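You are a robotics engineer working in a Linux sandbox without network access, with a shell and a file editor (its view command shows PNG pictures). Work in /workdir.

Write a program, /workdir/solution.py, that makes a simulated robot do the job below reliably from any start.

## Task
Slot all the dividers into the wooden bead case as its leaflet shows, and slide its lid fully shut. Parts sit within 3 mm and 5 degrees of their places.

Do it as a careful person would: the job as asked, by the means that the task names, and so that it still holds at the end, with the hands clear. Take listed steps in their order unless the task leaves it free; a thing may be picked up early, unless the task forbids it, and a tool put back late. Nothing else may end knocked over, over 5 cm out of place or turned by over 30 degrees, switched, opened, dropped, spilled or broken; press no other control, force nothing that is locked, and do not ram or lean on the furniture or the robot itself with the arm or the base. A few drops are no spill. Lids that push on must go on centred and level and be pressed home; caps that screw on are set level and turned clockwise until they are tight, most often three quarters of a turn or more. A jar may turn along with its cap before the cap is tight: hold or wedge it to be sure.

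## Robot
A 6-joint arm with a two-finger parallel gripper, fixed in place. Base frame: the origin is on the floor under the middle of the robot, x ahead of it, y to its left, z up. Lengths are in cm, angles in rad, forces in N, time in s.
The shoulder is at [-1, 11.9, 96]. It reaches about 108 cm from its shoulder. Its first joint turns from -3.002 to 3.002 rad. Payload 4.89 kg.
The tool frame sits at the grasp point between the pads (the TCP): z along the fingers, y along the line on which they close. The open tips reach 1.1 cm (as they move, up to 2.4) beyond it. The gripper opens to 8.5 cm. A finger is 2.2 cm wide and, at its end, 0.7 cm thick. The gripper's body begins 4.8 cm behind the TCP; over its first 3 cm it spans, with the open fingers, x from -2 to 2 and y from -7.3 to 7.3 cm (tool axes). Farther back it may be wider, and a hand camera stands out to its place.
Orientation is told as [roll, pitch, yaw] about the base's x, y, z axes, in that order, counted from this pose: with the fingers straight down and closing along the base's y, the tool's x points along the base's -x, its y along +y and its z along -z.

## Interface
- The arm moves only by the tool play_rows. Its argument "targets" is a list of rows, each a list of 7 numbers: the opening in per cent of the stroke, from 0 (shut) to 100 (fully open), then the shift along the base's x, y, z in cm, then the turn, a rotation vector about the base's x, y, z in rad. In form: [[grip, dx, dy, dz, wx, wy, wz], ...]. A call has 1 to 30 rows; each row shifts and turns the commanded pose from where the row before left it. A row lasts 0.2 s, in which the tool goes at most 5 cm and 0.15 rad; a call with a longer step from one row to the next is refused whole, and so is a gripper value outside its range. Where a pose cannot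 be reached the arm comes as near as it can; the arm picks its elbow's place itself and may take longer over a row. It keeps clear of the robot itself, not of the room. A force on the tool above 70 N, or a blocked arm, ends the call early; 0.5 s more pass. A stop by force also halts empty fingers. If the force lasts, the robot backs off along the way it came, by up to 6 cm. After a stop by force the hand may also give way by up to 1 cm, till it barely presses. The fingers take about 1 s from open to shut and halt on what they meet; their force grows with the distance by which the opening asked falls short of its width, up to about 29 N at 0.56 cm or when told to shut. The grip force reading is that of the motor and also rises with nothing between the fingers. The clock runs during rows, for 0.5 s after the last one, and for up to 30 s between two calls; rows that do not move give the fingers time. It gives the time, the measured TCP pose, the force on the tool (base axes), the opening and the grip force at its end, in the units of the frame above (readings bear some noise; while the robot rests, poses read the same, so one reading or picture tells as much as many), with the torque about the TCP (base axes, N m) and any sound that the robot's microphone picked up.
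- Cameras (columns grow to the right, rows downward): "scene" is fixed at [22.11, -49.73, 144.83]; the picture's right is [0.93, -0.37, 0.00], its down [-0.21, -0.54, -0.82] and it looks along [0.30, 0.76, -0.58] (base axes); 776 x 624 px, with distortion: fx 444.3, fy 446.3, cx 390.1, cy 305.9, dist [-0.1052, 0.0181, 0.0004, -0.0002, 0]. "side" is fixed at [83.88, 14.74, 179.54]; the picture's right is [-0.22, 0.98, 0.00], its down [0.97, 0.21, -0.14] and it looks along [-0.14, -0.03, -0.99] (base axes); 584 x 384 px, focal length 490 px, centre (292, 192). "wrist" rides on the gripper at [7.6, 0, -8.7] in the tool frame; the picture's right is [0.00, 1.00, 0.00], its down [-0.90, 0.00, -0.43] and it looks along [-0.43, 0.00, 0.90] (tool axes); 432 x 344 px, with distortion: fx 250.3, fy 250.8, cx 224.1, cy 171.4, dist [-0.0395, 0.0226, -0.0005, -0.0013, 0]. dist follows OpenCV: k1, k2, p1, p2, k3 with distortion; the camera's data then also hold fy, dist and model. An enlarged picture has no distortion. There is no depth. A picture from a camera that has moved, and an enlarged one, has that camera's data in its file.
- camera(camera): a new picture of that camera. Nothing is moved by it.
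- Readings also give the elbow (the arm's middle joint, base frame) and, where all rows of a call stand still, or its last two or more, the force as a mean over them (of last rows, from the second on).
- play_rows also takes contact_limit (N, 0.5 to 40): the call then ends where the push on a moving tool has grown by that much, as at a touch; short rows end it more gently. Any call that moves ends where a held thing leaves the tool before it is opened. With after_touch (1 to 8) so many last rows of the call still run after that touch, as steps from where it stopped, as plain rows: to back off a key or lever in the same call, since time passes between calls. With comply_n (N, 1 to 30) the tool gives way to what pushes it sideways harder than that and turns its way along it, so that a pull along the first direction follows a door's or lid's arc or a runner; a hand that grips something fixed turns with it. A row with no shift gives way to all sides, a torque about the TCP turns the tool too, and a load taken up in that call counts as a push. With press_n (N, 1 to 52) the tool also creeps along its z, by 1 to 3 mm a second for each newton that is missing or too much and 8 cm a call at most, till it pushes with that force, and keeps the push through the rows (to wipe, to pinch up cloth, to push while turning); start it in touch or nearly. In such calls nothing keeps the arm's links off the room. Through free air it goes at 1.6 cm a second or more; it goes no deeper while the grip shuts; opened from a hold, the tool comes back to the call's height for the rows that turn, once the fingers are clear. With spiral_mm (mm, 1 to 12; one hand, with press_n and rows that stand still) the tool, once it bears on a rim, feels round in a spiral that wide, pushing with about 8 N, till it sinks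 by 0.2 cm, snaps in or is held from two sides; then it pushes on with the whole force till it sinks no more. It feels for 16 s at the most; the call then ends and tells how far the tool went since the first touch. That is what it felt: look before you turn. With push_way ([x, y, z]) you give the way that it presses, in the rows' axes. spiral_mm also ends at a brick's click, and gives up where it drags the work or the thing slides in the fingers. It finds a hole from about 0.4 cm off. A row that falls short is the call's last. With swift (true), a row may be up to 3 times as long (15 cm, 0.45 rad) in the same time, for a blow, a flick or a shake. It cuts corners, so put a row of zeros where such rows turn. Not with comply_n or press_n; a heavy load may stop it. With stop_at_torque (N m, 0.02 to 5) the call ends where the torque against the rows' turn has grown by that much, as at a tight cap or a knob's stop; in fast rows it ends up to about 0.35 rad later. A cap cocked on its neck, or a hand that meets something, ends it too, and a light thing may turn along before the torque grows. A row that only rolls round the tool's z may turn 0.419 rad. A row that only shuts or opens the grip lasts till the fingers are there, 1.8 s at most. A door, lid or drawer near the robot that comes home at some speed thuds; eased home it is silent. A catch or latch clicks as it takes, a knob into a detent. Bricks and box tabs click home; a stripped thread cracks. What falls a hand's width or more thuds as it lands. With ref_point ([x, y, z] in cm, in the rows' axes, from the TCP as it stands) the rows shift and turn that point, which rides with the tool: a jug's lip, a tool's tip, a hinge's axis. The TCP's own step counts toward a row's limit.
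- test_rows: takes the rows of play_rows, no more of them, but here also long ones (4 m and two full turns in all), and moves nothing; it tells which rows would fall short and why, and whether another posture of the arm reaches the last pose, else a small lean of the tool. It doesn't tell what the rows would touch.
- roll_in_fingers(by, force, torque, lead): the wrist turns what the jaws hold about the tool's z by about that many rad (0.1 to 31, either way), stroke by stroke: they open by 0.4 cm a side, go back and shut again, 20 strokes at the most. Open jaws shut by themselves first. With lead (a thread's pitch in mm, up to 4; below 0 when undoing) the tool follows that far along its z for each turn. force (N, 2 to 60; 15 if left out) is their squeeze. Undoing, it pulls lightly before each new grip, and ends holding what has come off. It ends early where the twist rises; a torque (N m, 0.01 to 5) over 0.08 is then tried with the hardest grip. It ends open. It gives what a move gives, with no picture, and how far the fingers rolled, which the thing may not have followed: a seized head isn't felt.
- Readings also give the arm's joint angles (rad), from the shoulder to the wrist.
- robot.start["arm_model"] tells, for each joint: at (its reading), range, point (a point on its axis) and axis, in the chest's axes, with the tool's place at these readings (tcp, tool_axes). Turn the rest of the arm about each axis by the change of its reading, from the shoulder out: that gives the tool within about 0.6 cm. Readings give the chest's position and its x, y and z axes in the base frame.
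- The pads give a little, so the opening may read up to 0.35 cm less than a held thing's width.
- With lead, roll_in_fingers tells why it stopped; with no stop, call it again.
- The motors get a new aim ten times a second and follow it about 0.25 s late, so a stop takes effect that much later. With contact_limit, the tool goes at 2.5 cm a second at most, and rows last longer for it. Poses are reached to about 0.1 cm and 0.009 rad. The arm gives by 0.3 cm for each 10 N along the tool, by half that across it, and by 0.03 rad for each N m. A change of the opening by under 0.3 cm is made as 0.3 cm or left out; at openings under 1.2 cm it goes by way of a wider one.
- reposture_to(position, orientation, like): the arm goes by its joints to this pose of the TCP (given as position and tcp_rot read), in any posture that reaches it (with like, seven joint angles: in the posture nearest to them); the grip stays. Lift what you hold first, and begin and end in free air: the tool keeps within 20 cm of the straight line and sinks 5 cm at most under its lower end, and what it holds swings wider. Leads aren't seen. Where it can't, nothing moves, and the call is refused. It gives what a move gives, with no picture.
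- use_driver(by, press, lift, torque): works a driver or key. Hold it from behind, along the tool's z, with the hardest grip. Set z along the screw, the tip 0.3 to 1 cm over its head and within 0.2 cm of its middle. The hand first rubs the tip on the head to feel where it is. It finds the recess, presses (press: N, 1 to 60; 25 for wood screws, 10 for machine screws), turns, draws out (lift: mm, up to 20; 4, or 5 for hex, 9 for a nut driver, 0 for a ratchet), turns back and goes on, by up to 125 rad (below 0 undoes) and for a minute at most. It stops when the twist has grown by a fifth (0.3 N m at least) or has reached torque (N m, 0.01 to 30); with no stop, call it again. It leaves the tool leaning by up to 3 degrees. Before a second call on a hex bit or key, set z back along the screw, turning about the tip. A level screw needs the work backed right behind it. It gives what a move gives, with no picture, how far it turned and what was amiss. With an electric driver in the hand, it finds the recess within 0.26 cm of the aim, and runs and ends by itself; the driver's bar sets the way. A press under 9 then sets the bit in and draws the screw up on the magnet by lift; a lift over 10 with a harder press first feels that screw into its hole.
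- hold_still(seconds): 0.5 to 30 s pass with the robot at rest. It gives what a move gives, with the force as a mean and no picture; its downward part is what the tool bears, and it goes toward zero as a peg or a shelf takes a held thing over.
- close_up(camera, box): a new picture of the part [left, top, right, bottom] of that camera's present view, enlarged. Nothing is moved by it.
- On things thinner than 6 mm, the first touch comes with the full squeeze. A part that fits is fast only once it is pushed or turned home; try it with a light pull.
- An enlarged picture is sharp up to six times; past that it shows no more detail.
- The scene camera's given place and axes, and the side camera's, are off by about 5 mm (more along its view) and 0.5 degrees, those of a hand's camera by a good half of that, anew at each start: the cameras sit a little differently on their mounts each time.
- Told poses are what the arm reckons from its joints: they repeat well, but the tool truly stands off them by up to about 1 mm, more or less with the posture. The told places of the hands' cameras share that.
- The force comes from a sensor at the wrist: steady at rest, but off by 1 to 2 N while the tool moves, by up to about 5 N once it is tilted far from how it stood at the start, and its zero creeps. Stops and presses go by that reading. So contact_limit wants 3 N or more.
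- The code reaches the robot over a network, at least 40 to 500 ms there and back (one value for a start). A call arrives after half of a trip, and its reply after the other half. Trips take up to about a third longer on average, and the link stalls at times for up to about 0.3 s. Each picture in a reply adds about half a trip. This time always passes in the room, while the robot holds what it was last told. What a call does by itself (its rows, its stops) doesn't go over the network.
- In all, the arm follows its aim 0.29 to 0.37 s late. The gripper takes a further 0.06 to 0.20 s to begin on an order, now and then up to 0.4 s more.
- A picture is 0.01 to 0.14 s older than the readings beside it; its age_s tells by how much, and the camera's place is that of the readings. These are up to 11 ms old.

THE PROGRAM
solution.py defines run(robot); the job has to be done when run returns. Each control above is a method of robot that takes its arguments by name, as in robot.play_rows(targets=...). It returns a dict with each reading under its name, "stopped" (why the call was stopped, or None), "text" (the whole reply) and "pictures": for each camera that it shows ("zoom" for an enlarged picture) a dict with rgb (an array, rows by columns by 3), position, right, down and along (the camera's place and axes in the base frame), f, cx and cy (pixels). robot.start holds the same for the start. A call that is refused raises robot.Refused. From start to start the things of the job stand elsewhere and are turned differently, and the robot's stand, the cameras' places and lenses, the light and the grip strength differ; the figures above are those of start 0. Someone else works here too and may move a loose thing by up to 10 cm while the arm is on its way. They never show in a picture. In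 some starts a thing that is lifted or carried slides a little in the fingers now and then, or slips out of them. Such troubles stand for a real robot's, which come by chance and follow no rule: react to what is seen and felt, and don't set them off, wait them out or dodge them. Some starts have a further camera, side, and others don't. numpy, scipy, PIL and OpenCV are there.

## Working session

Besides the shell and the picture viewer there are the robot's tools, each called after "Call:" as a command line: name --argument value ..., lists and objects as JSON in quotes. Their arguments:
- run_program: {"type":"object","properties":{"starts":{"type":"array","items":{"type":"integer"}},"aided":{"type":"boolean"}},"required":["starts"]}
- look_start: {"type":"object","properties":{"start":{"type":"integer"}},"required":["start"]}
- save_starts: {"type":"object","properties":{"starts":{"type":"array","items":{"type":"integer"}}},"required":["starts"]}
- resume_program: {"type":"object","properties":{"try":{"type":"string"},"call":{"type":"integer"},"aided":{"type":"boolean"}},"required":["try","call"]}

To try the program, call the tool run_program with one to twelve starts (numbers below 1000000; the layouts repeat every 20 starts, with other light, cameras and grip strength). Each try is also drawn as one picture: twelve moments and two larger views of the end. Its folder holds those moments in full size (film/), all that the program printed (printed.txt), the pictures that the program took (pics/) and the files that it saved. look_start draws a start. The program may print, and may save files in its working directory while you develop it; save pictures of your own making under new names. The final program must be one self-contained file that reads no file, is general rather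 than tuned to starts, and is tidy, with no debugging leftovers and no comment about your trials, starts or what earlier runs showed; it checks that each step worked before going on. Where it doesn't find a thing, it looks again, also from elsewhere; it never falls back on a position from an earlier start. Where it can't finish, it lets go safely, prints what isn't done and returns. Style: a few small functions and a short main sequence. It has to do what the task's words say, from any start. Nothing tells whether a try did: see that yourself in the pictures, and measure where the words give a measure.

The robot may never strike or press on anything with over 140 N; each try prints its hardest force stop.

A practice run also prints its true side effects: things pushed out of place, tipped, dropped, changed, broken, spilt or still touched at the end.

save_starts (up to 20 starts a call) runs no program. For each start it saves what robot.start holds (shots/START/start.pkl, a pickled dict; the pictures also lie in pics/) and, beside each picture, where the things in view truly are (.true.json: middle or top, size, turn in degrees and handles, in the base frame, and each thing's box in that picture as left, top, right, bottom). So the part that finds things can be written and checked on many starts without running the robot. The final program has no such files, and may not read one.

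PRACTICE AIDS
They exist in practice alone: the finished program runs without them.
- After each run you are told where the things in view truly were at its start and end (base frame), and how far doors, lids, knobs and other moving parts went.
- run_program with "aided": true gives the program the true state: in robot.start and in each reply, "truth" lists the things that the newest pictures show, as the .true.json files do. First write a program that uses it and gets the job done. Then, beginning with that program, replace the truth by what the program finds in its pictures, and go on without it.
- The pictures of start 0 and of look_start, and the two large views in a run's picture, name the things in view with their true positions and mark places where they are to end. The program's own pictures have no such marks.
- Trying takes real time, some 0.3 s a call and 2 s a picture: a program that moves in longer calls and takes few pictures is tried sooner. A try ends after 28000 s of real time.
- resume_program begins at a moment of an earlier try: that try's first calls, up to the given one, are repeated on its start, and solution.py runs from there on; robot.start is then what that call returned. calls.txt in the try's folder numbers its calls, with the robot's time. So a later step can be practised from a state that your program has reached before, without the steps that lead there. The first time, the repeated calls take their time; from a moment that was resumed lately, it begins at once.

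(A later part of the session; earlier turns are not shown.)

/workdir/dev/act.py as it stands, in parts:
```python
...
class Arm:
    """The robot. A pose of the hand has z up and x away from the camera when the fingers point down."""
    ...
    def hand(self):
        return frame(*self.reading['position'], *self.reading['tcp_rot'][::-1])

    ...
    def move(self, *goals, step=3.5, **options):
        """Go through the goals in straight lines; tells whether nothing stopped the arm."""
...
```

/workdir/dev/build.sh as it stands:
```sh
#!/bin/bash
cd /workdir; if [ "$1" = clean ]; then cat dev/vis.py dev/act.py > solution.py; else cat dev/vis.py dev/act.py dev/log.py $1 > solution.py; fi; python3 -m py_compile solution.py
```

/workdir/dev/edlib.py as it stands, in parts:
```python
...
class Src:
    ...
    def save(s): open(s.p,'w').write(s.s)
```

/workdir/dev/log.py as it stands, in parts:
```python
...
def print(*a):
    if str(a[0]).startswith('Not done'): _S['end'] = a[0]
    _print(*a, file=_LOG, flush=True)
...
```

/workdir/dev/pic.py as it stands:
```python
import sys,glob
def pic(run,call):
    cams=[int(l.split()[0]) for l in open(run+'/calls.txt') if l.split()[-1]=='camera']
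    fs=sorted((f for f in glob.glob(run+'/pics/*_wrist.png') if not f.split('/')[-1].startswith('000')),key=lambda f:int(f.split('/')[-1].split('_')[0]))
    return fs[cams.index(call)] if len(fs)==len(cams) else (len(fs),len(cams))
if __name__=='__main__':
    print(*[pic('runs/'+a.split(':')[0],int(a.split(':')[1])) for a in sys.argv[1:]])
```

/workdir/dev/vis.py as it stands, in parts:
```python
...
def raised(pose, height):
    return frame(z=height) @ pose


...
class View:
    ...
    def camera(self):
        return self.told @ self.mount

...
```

View /tmp/m.png

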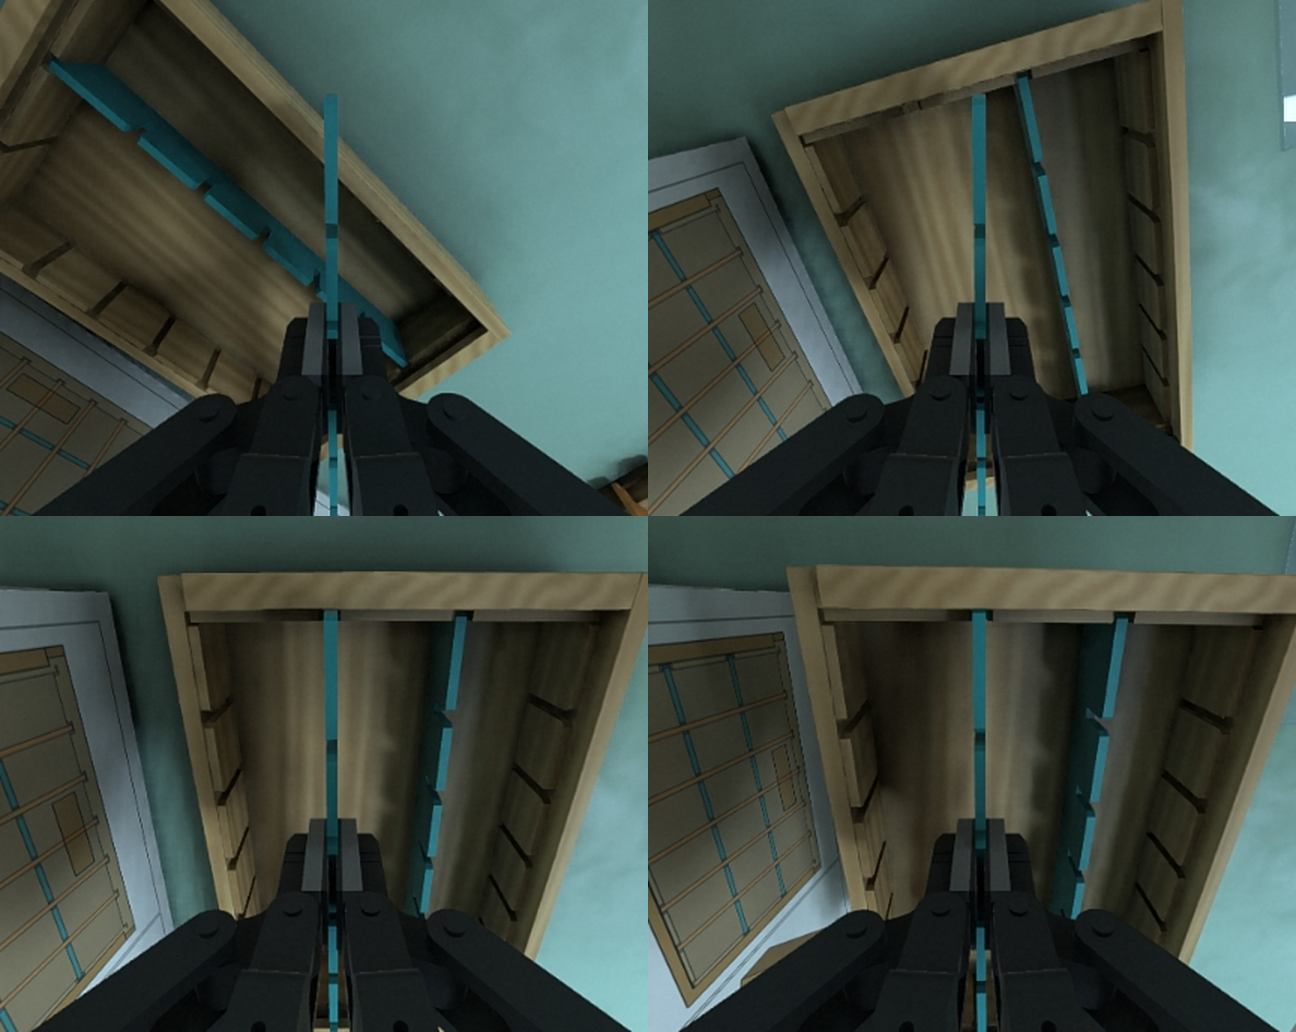

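```bash
cd /workdir && cat > /tmp/st.py <<'E'
import re,glob,collections,numpy as np
S=collections.defaultdict(list)
for f in sorted(glob.glob('runs/02[3-9]_start*/log.txt')+glob.glob('runs/03[14]_start*/log.txt')):
    stage=None
    for l in open(f):
        if l.startswith('< true_up'): stage=0; acc=np.zeros(3)
        elif l.startswith(('>','!')): stage=None
        m=re.match(r'\s+fit (long|short) divider (\[.*?\]) (\[.*?\]) d (\[.*?\]) (\[.*?\]) share ([\d.]+) n (\[.*?\]) err ([\d.]+)',l)
        if m and stage is not None:
            d=eval(m[4]); a=eval(m[5]); S[m[1],stage].append((d[0],d[1],a[0],float(m[8]),f)); stage+=1
for k in sorted(S):
    a=np.array([x[:4] for x in S[k]]); print(k,len(a),'mean',a.mean(0).round(3),'sd',a.std(0).round(3),'max',abs(a).max(0))
for k in sorted(S):
    for x in S[k]:
        if abs(x[2])>=0.4 or abs(x[1])>=0.05: print(k,x)
E
python3 /tmp/st.py; grep -c "above the floor" runs/0[23]*/log.txt | grep -v ":0"
```

```text
('long', 0) 126 mean [-0.016  0.001 -0.015  0.062] sd [0.021 0.019 0.086 0.027] max [0.07  0.05  0.3   0.179]
('long', 1) 126 mean [-0.032  0.002 -0.033  0.062] sd [0.034 0.025 0.114 0.026] max [0.14 0.07 0.4  0.19]
('long', 2) 126 mean [-0.049 -0.004 -0.017  0.08 ] sd [0.049 0.024 0.119 0.048] max [0.21  0.07  0.5   0.346]
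('long', 3) 1 mean [0.01  0.01  0.    0.107] sd [0. 0. 0. 0.] max [0.01  0.01  0.    0.107]
('short', 0) 324 mean [-0.032  0.001  0.006  0.088] sd [0.025 0.021 0.107 0.036] max [0.1   0.07  0.4   0.224]
('short', 1) 324 mean [ 0.169 -0.004 -0.052  0.098] sd [0.17  0.031 0.126 0.048] max [1.09  0.09  0.4   0.361]
('short', 2) 3 mean [ 0.017 -0.007 -0.067  0.082] sd [0.019 0.012 0.047 0.037] max [0.03  0.02  0.1   0.132]
('short', 3) 1 mean [0.3   0.    0.    0.074] sd [0. 0. 0. 0.] max [0.3   0.    0.    0.074]
('long', 0) (-0.01, -0.05, 0.0, 0.049, 'runs/025_start166/log.txt')
('long', 0) (-0.02, 0.05, -0.0, 0.056, 'runs/027_start211/log.txt')
('long', 0) (-0.01, 0.05, 0.0, 0.117, 'runs/028_start220/log.txt')
('long', 1) (-0.04, -0.03, -0.4, 0.084, 'runs/023_start149/log.txt')
('long', 1) (-0.01, -0.06, 0.1, 0.04, 'runs/025_start160/log.txt')
('long', 1) (0.0, 0.06, 0.0, 0.055, 'runs/027_start213/log.txt')
('long', 1) (-0.0, 0.07, -0.1, 0.046, 'runs/027_start214/log.txt')
('long', 1) (-0.0, -0.05, 0.0, 0.11, 'runs/029_start239/log.txt')
('long', 1) (-0.06, -0.05, -0.1, 0.038, 'runs/031_start244/log.txt')
('long', 1) (-0.01, -0.05, 0.0, 0.043, 'runs/034_start261/log.txt')
('long', 1) (-0.04, 0.05, 0.2, 0.108, 'runs/034_start264/log.txt')
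('long', 1) (-0.04, 0.05, 0.1, 0.11, 'runs/034_start264/log.txt')
('long', 2) (-0.02, 0.06, -0.0, 0.1, 'runs/024_start148/log.txt')
('long', 2) (-0.02, 0.06, 0.0, 0.053, 'runs/026_start206/log.txt')
('long', 2) (-0.01, 0.07, -0.1, 0.041, 'runs/027_start213/log.txt')
('long', 2) (-0.02, -0.05, -0.0, 0.111, 'runs/028_start239/log.txt')
('long', 2) (-0.06, -0.05, 0.1, 0.057, 'runs/031_start246/log.txt')
('long', 2) (-0.14, -0.06, -0.5, 0.29, 'runs/034_start263/log.txt')
('long', 2) (-0.18, -0.05, -0.5, 0.346, 'runs/034_start263/log.txt')
('short', 0) (-0.02, -0.06, 0.1, 0.09, 'runs/023_start147/log.txt')
('short', 0) (-0.02, -0.07, 0.1, 0.094, 'runs/025_start166/log.txt')
('short', 0) (-0.06, 0.05, -0.0, 0.083, 'runs/026_start206/log.txt')
('short', 0) (-0.03, 0.06, 0.0, 0.048, 'runs/026_start209/log.txt')
('short', 0) (-0.02, -0.05, 0.1, 0.139, 'runs/028_start231/log.txt')
('short', 0) (0.02, -0.05, -0.0, 0.048, 'runs/028_start235/log.txt')
('short', 0) (-0.0, -0.06, -0.1, 0.074, 'runs/031_start244/log.txt')
('short', 0) (-0.09, 0.05, 0.0, 0.157, 'runs/031_start249/log.txt')
('short', 0) (-0.04, -0.05, 0.2, 0.095, 'runs/034_start260/log.txt')
('short', 0) (-0.05, 0.06, 0.4, 0.102, 'runs/034_start260/log.txt')
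('short', 0) (-0.02, -0.05, -0.2, 0.095, 'runs/034_start264/log.txt')
('short', 1) (-0.03, 0.06, -0.2, 0.067, 'runs/023_start142/log.txt')
('short', 1) (0.09, 0.04, 0.4, 0.113, 'runs/023_start147/log.txt')
('short', 1) (0.19, -0.07, 0.1, 0.087, 'runs/023_start149/log.txt')
('short', 1) (0.27, -0.05, -0.1, 0.075, 'runs/023_start155/log.txt')
('short', 1) (0.22, -0.05, 0.1, 0.059, 'runs/024_start144/log.txt')
('short', 1) (0.2, 0.08, 0.1, 0.06, 'runs/024_start144/log.txt')
('short', 1) (-0.02, -0.05, -0.2, 0.042, 'runs/024_start146/log.txt')
('short', 1) (0.09, 0.05, -0.2, 0.116, 'runs/024_start158/log.txt')
('short', 1) (0.37, -0.05, 0.0, 0.143, 'runs/024_start175/log.txt')
('short', 1) (0.37, -0.06, 0.0, 0.158, 'runs/024_start175/log.txt')
('short', 1) (0.25, -0.05, 0.0, 0.08, 'runs/025_start172/log.txt')
('short', 1) (0.23, -0.06, -0.0, 0.236, 'runs/025_start172/log.txt')
('short', 1) (0.27, -0.0, -0.4, 0.149, 'runs/025_start172/log.txt')
('short', 1) (0.25, -0.07, 0.2, 0.178, 'runs/026_start201/log.txt')
('short', 1) (-0.0, 0.07, -0.0, 0.049, 'runs/026_start202/log.txt')
('short', 1) (0.19, 0.05, -0.1, 0.043, 'runs/026_start203/log.txt')
('short', 1) (0.23, 0.05, -0.1, 0.253, 'runs/026_start207/log.txt')
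('short', 1) (0.14, 0.05, -0.2, 0.05, 'runs/026_start209/log.txt')
('short', 1) (0.22, 0.05, -0.1, 0.041, 'runs/026_start209/log.txt')
('short', 1) (0.15, -0.06, -0.3, 0.077, 'runs/027_start212/log.txt')
('short', 1) (-0.02, -0.05, 0.2, 0.078, 'runs/027_start214/log.txt')
('short', 1) (0.28, -0.06, -0.2, 0.083, 'runs/027_start217/log.txt')
('short', 1) (0.22, -0.05, 0.1, 0.09, 'runs/028_start231/log.txt')
('short', 1) (0.38, -0.07, -0.1, 0.092, 'runs/028_start235/log.txt')
('short', 1) (0.39, -0.05, -0.0, 0.08, 'runs/028_start235/log.txt')
('short', 1) (0.35, -0.05, -0.2, 0.075, 'runs/028_start235/log.txt')
('short', 1) (0.38, -0.06, -0.2, 0.094, 'runs/028_start235/log.txt')
('short', 1) (0.38, -0.05, -0.1, 0.083, 'runs/028_start235/log.txt')
('short', 1) (0.37, -0.05, -0.1, 0.094, 'runs/028_start235/log.txt')
('short', 1) (0.37, -0.05, -0.0, 0.102, 'runs/028_start235/log.txt')
('short', 1) (0.37, -0.05, -0.1, 0.084, 'runs/028_start235/log.txt')
('short', 1) (-0.04, -0.05, -0.1, 0.094, 'runs/028_start239/log.txt')
('short', 1) (0.18, 0.06, -0.2, 0.072, 'runs/029_start220/log.txt')
('short', 1) (0.37, -0.06, -0.0, 0.086, 'runs/029_start235/log.txt')
('short', 1) (0.29, 0.05, 0.2, 0.129, 'runs/031_start244/log.txt')
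('short', 1) (-0.02, 0.09, -0.0, 0.075, 'runs/031_start246/log.txt')
('short', 1) (-0.06, 0.06, -0.1, 0.123, 'runs/031_start246/log.txt')
('short', 1) (-0.06, 0.06, -0.0, 0.096, 'runs/031_start246/log.txt')
('short', 1) (-0.02, 0.06, -0.1, 0.118, 'runs/031_start246/log.txt')
('short', 1) (0.1, 0.06, -0.2, 0.217, 'runs/031_start249/log.txt')
('short', 1) (0.12, -0.06, -0.2, 0.106, 'runs/031_start253/log.txt')
('short', 1) (0.11, -0.06, 0.2, 0.133, 'runs/031_start257/log.txt')
('short', 1) (0.2, 0.05, 0.1, 0.086, 'runs/034_start260/log.txt')
('short', 1) (0.31, 0.07, 0.0, 0.078, 'runs/034_start264/log.txt')
('short', 1) (0.25, 0.06, -0.1, 0.081, 'runs/034_start264/log.txt')
('short', 1) (0.33, 0.06, -0.0, 0.086, 'runs/034_start264/log.txt')
('short', 1) (0.24, 0.07, -0.0, 0.096, 'runs/034_start264/log.txt')
('short', 1) (0.1, -0.05, -0.3, 0.124, 'runs/034_start267/log.txt')
('short', 1) (0.06, -0.06, -0.3, 0.119, 'runs/034_start267/log.txt')
('short', 1) (0.25, 0.02, 0.4, 0.088, 'runs/034_start269/log.txt')
runs/020_start117/log.txt:1
runs/023_start147/log.txt:1
runs/034_start263/log.txt:1
```

```bash
cd /workdir && python3 - <<'E'
import sys; sys.path.insert(0,'dev')
from pic import pic
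from PIL import Image
ims=[Image.open(pic('runs/034_start263',c)).convert('RGB').crop((200,50,244,215)).resize((264,990),Image.NEAREST) for c in (46,54,85,91,99)]
M=Image.new('RGB',(270*5,990))
for i,m in enumerate(ims): M.paste(m,(270*i,0))
M.save('/tmp/m.png')
E
```

```text
(no output)
```

View /tmp/m.png

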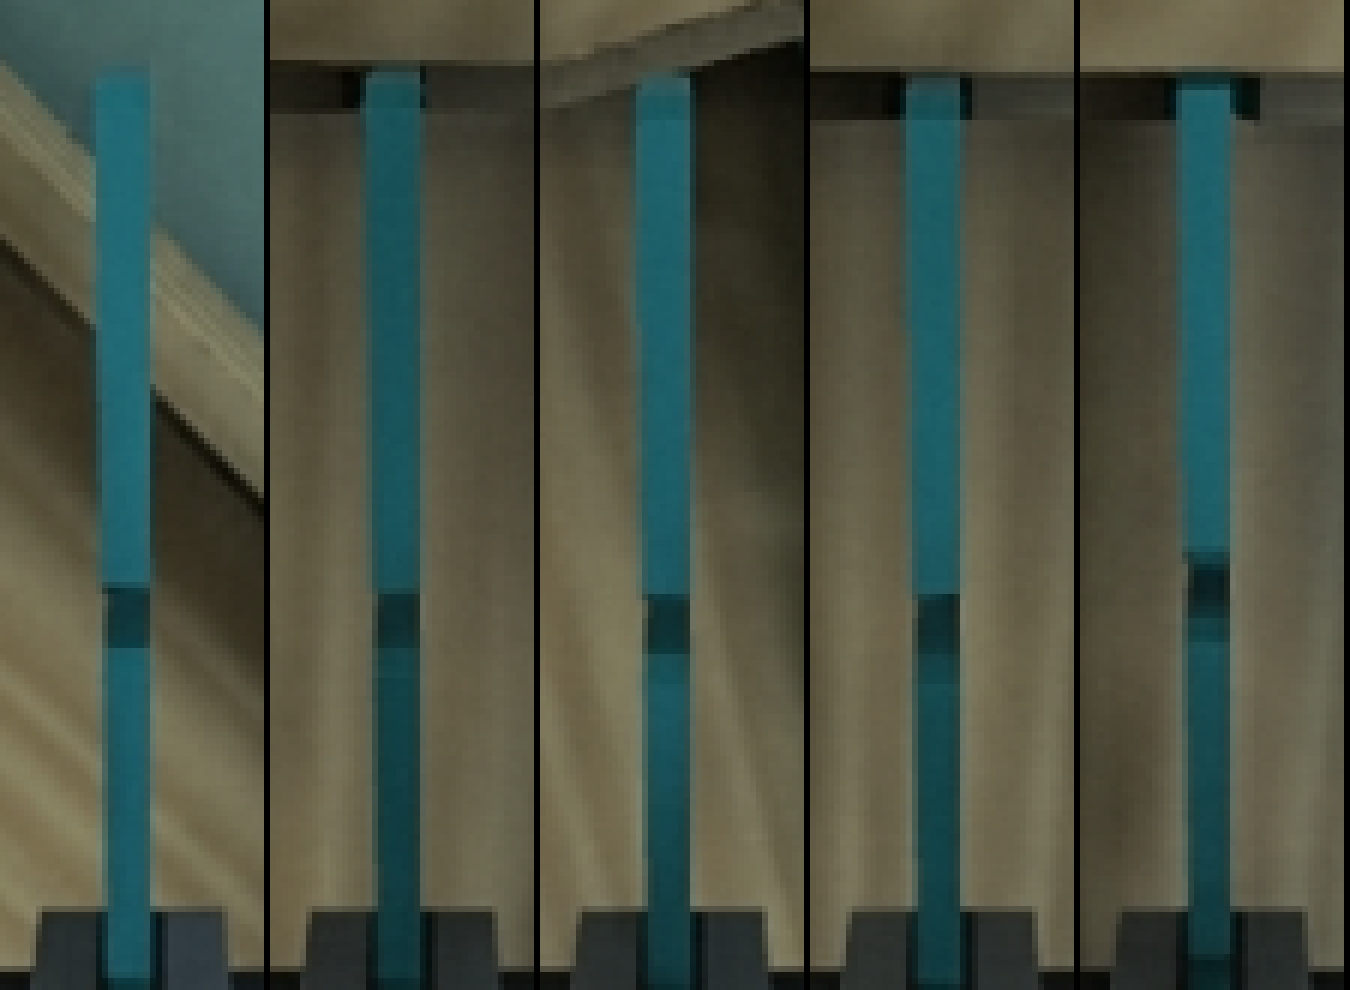

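```bash
cd /workdir && cat > dev/inj_x.py <<'E'
def _run(robot):
    arm = Arm(robot); arm.opening = 0
    print(robot.start['ft_force'], robot.start['wrist_torque'])
    def show():
        r = arm.reading; print('   z', r['position'][2], 'F', r['ft_force'], 'T', r['wrist_torque'], 'Ty', round(float(np.array(r['wrist_torque']) @ arm.hand[:3, 1]), 3))
    for dz in [0, -0.15, -0.15, -0.15, -0.15, -0.15, 0.25, 0.25, 0.25, 0.5, 1.5]:
        arm.move(raised(arm.aim, dz), step=0.2); show()
        r = arm.robot.camera(camera='wrist')
        print([(t['name'][:6], t['centre'], t['yaw'], t['tilt']) for t in robot.truth if 'long' in t['name'] or 'wooden' in t['name']])
E
dev/build.sh dev/inj_x.py; grep -B12 -A25 "above the floor" runs/020_start117/log.txt runs/023_start147/log.txt | grep -v search | cut -d- -f2- | cut -c1-170 | grep -E "TROUBLE|fit|stopped|CASE"
```

```text
  87 t164.7 n10 [58.47, 1.82, 80.5] [0.0, 0.003, -1.068] F [0.2, -1.0, 0.8] gap 0.29 stopped in row 8: the force on the tool changed by
  89 camera  CASE [61.0, 1.0] -76.0 0 HELD long divider [1.3, -0.01, -2.28] yaw -68.0 tilt 3
    fit long divider [59.18, 0.57, 77.39] [-68.6, -0.3, -0.1] d [-0.07, 0.01, 0.0] [0.1, 0.0, 0.0] share 0.89 n [26, 0, 22] err 0.226
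    fit case [61.05, 0.9, 74.02] [-76.3, 0.0, 0.0] d [0.28, -0.06, 0.0] [-7.3, 0.0, 0.0] share 0.99 n [57, 44, 0] err 0.027
  91 t169.3 n18 [58.81, 1.91, 80.45] [-0.002, -0.005, -1.335] F [-0.9, 0.0, -1.2] gap 0.33 stopped in row 4: the force on the tool changed by
runs/020_start117/log.txt:! TROUBLE in slot_in the long divider stopped 2.8 cm above the floor
  94 camera  CASE [59.2, 0.9] -86.0 0 HELD long divider [1.29, 0.01, -2.34] yaw -77.0 tilt 3
    fit case [59.22, 0.83, 74.02] [-86.3, 0.0, 0.0] d [-0.36, -1.8, 0.0] [-10.0, 0.0, 0.0] share 0.99 n [83, 48, 0] err 0.060
  96 t176.6 n12 [59.23, 6.38, 81.77] [0.003, -0.015, -0.725] F [-0.9, -0.4, 1.6] gap 0.29 stopped in row 9: the force on the tool changed by
  97 camera  CASE [59.2, 0.9] -86.0 0 HELD long divider [1.35, 0.04, -2.19] yaw -41.0 tilt 0
    fit long divider [60.38, 5.38, 78.22] [-41.3, -0.0, 0.2] d [-0.02, 0.0, 0.0] [0.1, 0.0, 0.0] share 1.00 n [28, 6, 22] err 0.035
  102 t184.5 n12 [59.12, 6.35, 81.22] [-0.004, 0.002, -0.724] F [-0.4, 0.0, 2.0] gap 0.29 stopped in row 9: the force on the tool changed by
  103 camera  CASE [59.2, 0.9] -86.0 0 HELD long divider [1.38, 0.09, -1.62] yaw -41.0 tilt 0
    fit long divider [60.22, 5.38, 78.22] [-41.4, 0.0, -0.2] d [0.0, 0.02, 0.0] [0.1, 0.0, -0.0] share 1.00 n [26, 6, 22] err 0.036
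  105 camera  CASE [59.2, 0.9] -86.0 0 HELD long divider [1.32, 0.04, -1.59] yaw -41.0 tilt 0
    fit long divider [60.19, 5.37, 79.19] [-41.3, 0.0, -0.3] d [0.0, -0.01, 0.0] [0.1, 0.0, 0.0] share 1.00 n [26, 6, 22] err 0.032
  107 camera  CASE [59.2, 0.9] -86.0 0 HELD long divider [1.44, 0.02, -1.61] yaw -72.0 tilt 0
  158 t360.6 n10 [59.23, 8.33, 80.36] [0.0, 0.002, 1.305] F [0.1, -0.9, 1.4] gap 0.29 stopped in row 7: the force on the tool changed by
  160 camera  CASE [57.6, 9.7] 91.0 0 HELD long divider [1.32, 0.01, -2.1] yaw 83.0 tilt 3
    fit long divider [59.53, 9.67, 77.33] [83.3, -0.2, -0.3] d [-0.04, -0.01, 0.0] [0.0, 0.0, -0.0] share 0.98 n [31, 6, 11] err 0.141
    fit case [57.55, 9.68, 73.99] [91.4, 0.0, 0.0] d [-0.29, 0.09, 0.0] [8.2, 0.0, 0.0] share 0.63 n [38, 24, 0] err 0.436
  164 t368.1 n18 [59.52, 8.34, 80.33] [-0.005, 0.001, 1.595] F [-0.1, -0.3, 1.6] gap 0.29 stopped in row 3: the force on the tool changed by
runs/023_start147/log.txt:! TROUBLE in slot_in the long divider stopped 2.9 cm above the floor
  167 camera  CASE [57.8, 9.5] 100.0 0 HELD long divider [1.32, -0.0, -2.11] yaw 91.0 tilt 3
    fit case [57.79, 9.41, 73.99] [100.2, 0.0, 0.0] d [-0.28, -0.24, 0.0] [8.8, 0.0, 0.0] share 0.81 n [57, 39, 0] err 0.256
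  169 t376.2 n12 [54.85, 12.43, 81.6] [0.003, -0.014, 0.958] F [0.7, -0.6, 1.7] gap 0.29 stopped in row 9: the force on the tool changed by
  170 camera  CASE [57.8, 9.5] 100.0 0 HELD long divider [1.42, -0.03, -2.02] yaw 55.0 tilt 0
    fit long divider [55.68, 13.59, 78.19] [55.2, 0.0, 0.2] d [-0.03, -0.0, 0.0] [-0.1, 0.0, -0.0] share 0.94 n [31, 6, 11] err 0.120
  175 t384.4 n12 [54.83, 12.52, 81.21] [0.0, 0.007, 0.967] F [0.5, -0.4, 2.8] gap 0.29 stopped in row 10: the force on the tool changed b
  176 camera  CASE [57.8, 9.5] 100.0 0 HELD long divider [1.34, -0.02, -1.6] yaw 55.0 tilt 0
    fit long divider [55.62, 13.59, 78.19] [55.7, 0.0, 0.0] d [0.0, -0.04, 0.0] [0.3, 0.0, 0.0] share 0.98 n [31, 6, 11] err 0.071
  178 camera  CASE [57.8, 9.5] 100.0 0 HELD long divider [1.35, -0.02, -1.6] yaw 55.0 tilt 0
    fit long divider [55.64, 13.63, 79.19] [55.7, 0.0, 0.0] d [0.0, -0.0, 0.0] [-0.0, 0.0, 0.0] share 0.94 n [29, 6, 11] err 0.136
  180 camera  CASE [57.8, 9.5] 100.0 0 HELD long divider [1.41, -0.03, -1.58] yaw 85.0 tilt 0
    fit long divider [59.67, 9.76, 79.17] [85.3, 0.2, -0.1] d [-0.07, 0.04, -0.0] [-0.1, 0.0, -0.0] share 0.98 n [31, 6, 11] err 0.110
```

Call:
resume_program --try "034_start263" --call 95 --aided true

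```text
start 263: the program ran to its end; ended at 203 s after 22 calls; force stops 0; side effects: bc long2 is still touched; picture: runs/035_start263/film.png
truly, at the start (base frame, cm): wooden bead case middle [73.9, -2.0, 76.1], turned 93.0 degrees; long divider middle [61.2, 32.1, 76.0], turned -81.0 degrees; long divider middle [70.1, 33.4, 76.0], turned -81.0 degrees; short divider middle [55.3, 31.2, 76.0], turned -81.0 degrees; short divider middle [58.3, 31.6, 76.0], turned -81.0 degrees; short divider middle [64.2, 32.5, 76.0], turned -81.0 degrees; short divider middle [67.2, 33.0, 76.0], turned -81.0 degrees; short divider middle [73.1, 33.8, 76.0], turned -81.0 degrees; sliding lid middle [56.9, -16.1, 74.9], turned 100.0 degrees; sample stand middle [77.1, -30.5, 82.3], turned -70.0 degrees; pink melon bead middle [60.1, -41.0, 75.8], turned -90.0 degrees; gold spacer bead middle [65.3, -41.0, 75.4], turned -90.0 degrees; pin board middle [67.9, -41.0, 74.7], turned -90.0 degrees; purple round bead middle [70.5, -41.0, 75.7], turned -90.0 degrees; yellow round bead middle [75.7, -41.0, 75.7], turned -90.0 degrees
truly, at the end (base frame, cm): wooden bead case middle [73.8, -1.9, 76.1], turned 93.0 degrees; long divider middle [71.9, -2.0, 75.8], turned 93.0 degrees; long divider middle [75.7, -1.9, 80.7], turned 94.0 degrees; short divider middle [55.4, 31.2, 76.0], turned -82.0 degrees; short divider middle [58.4, 31.6, 76.0], turned -82.0 degrees; short divider middle [64.3, 32.5, 76.0], turned -82.0 degrees; short divider middle [67.2, 33.0, 76.0], turned -81.0 degrees; short divider middle [73.2, 33.9, 76.0], turned -81.0 degrees; sliding lid middle [56.9, -16.1, 74.9], turned 100.0 degrees; case leaflet middle [89.1, 10.0, 88.9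], turned -90.0 degrees; sample stand middle [77.1, -30.5, 82.3], turned -70.0 degrees; yellow round bead middle [75.7, -41.0, 75.7], turned -90.0 degrees; divider rack middle [64.3, 32.5, 74.8], turned -82.0 degrees; purple round bead middle [70.5, -41.0, 75.7], turned -90.0 degrees; pin board middle [67.9, -41.0, 74.7], turned -90.0 degrees; pink melon bead middle [60.1, -41.0, 75.8], turned -90.0 degrees
FINISHED
0 troubles
```

```bash
cd /workdir && grep -E "^(   z|\[)" runs/035_start263/log.txt | cut -c1-220
```

```text
[0.4, -0.9, 0.2] [0.0, 0.04, -0.01]
   z 80.1 F [0.3, -1.0, 0.2] T [0.0, 0.04, -0.01] Ty -0.003
[('wooden', [73.8, -2.0, 76.1], 93.0, 0), ('long d', [71.9, -2.0, 75.8], 93.0, 0), ('long d', [75.6, -1.8, 78.6], 94.0, 0)]
   z 80.02 F [0.5, -0.5, 1.4] T [0.14, 0.08, 0.0] Ty -0.145
[('wooden', [73.8, -1.9, 76.1], 93.0, 0), ('long d', [71.9, -2.0, 75.8], 93.0, 0), ('long d', [75.6, -1.8, 78.5], 94.0, 0)]
   z 79.87 F [0.6, -1.0, 2.1] T [0.16, 0.08, -0.01] Ty -0.165
[('wooden', [73.8, -1.9, 76.1], 93.0, 0), ('long d', [71.9, -2.0, 75.8], 93.0, 0), ('long d', [75.6, -1.8, 78.4], 94.0, 1)]
   z 79.7 F [1.3, -0.3, 2.0] T [0.06, 0.16, -0.02] Ty -0.071
[('wooden', [73.8, -1.9, 76.1], 93.0, 0), ('long d', [71.9, -2.0, 75.8], 93.0, 0), ('long d', [75.6, -1.8, 78.3], 94.0, 2)]
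   z 79.54 F [0.5, -0.2, 2.0] T [0.06, 0.04, -0.02] Ty -0.063
[('wooden', [73.8, -1.9, 76.1], 93.0, 0), ('long d', [71.9, -2.0, 75.8], 93.0, 0), ('long d', [75.6, -1.8, 78.2], 94.0, 3)]
   z 79.41 F [0.3, -0.7, 2.2] T [0.13, 0.03, -0.01] Ty -0.132
[('wooden', [73.8, -1.9, 76.1], 93.0, 0), ('long d', [71.9, -2.0, 75.8], 93.0, 0), ('long d', [75.6, -1.9, 78.0], 94.0, 4)]
   z 79.51 F [0.1, 0.0, 0.8] T [-0.02, 0.01, 0.01] Ty 0.019
[('wooden', [73.8, -1.9, 76.1], 93.0, 0), ('long d', [71.9, -2.0, 75.8], 93.0, 0), ('long d', [75.6, -1.9, 78.1], 94.0, 3)]
   z 79.87 F [0.2, 0.3, 0.0] T [-0.05, 0.03, -0.01] Ty 0.048
[('wooden', [73.8, -1.9, 76.1], 93.0, 0), ('long d', [71.9, -2.0, 75.8], 93.0, 0), ('long d', [75.6, -1.9, 78.5], 94.0, 3)]
   z 80.08 F [0.2, 1.0, -0.3] T [-0.16, 0.03, -0.02] Ty 0.158
[('wooden', [73.8, -1.9, 76.1], 93.0, 0), ('long d', [71.9, -2.0, 75.8], 93.0, 0), ('long d', [75.6, -1.8, 78.7], 94.0, 3)]
   z 80.58 F [0.6, 0.5, -0.1] T [-0.09, 0.09, -0.01] Ty 0.084
[('wooden', [73.8, -1.9, 76.1], 93.0, 0), ('long d', [71.9, -2.0, 75.8], 93.0, 0), ('long d', [75.6, -1.8, 79.2], 94.0, 3)]
   z 82.12 F [0.3, 0.1, 0.0] T [-0.03, 0.04, 0.0] Ty 0.027
[('wooden', [73.8, -1.9, 76.1], 93.0, 0), ('long d', [71.9, -2.0, 75.8], 93.0, 0), ('long d', [75.7, -1.9, 80.7], 94.0, 3)]
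```

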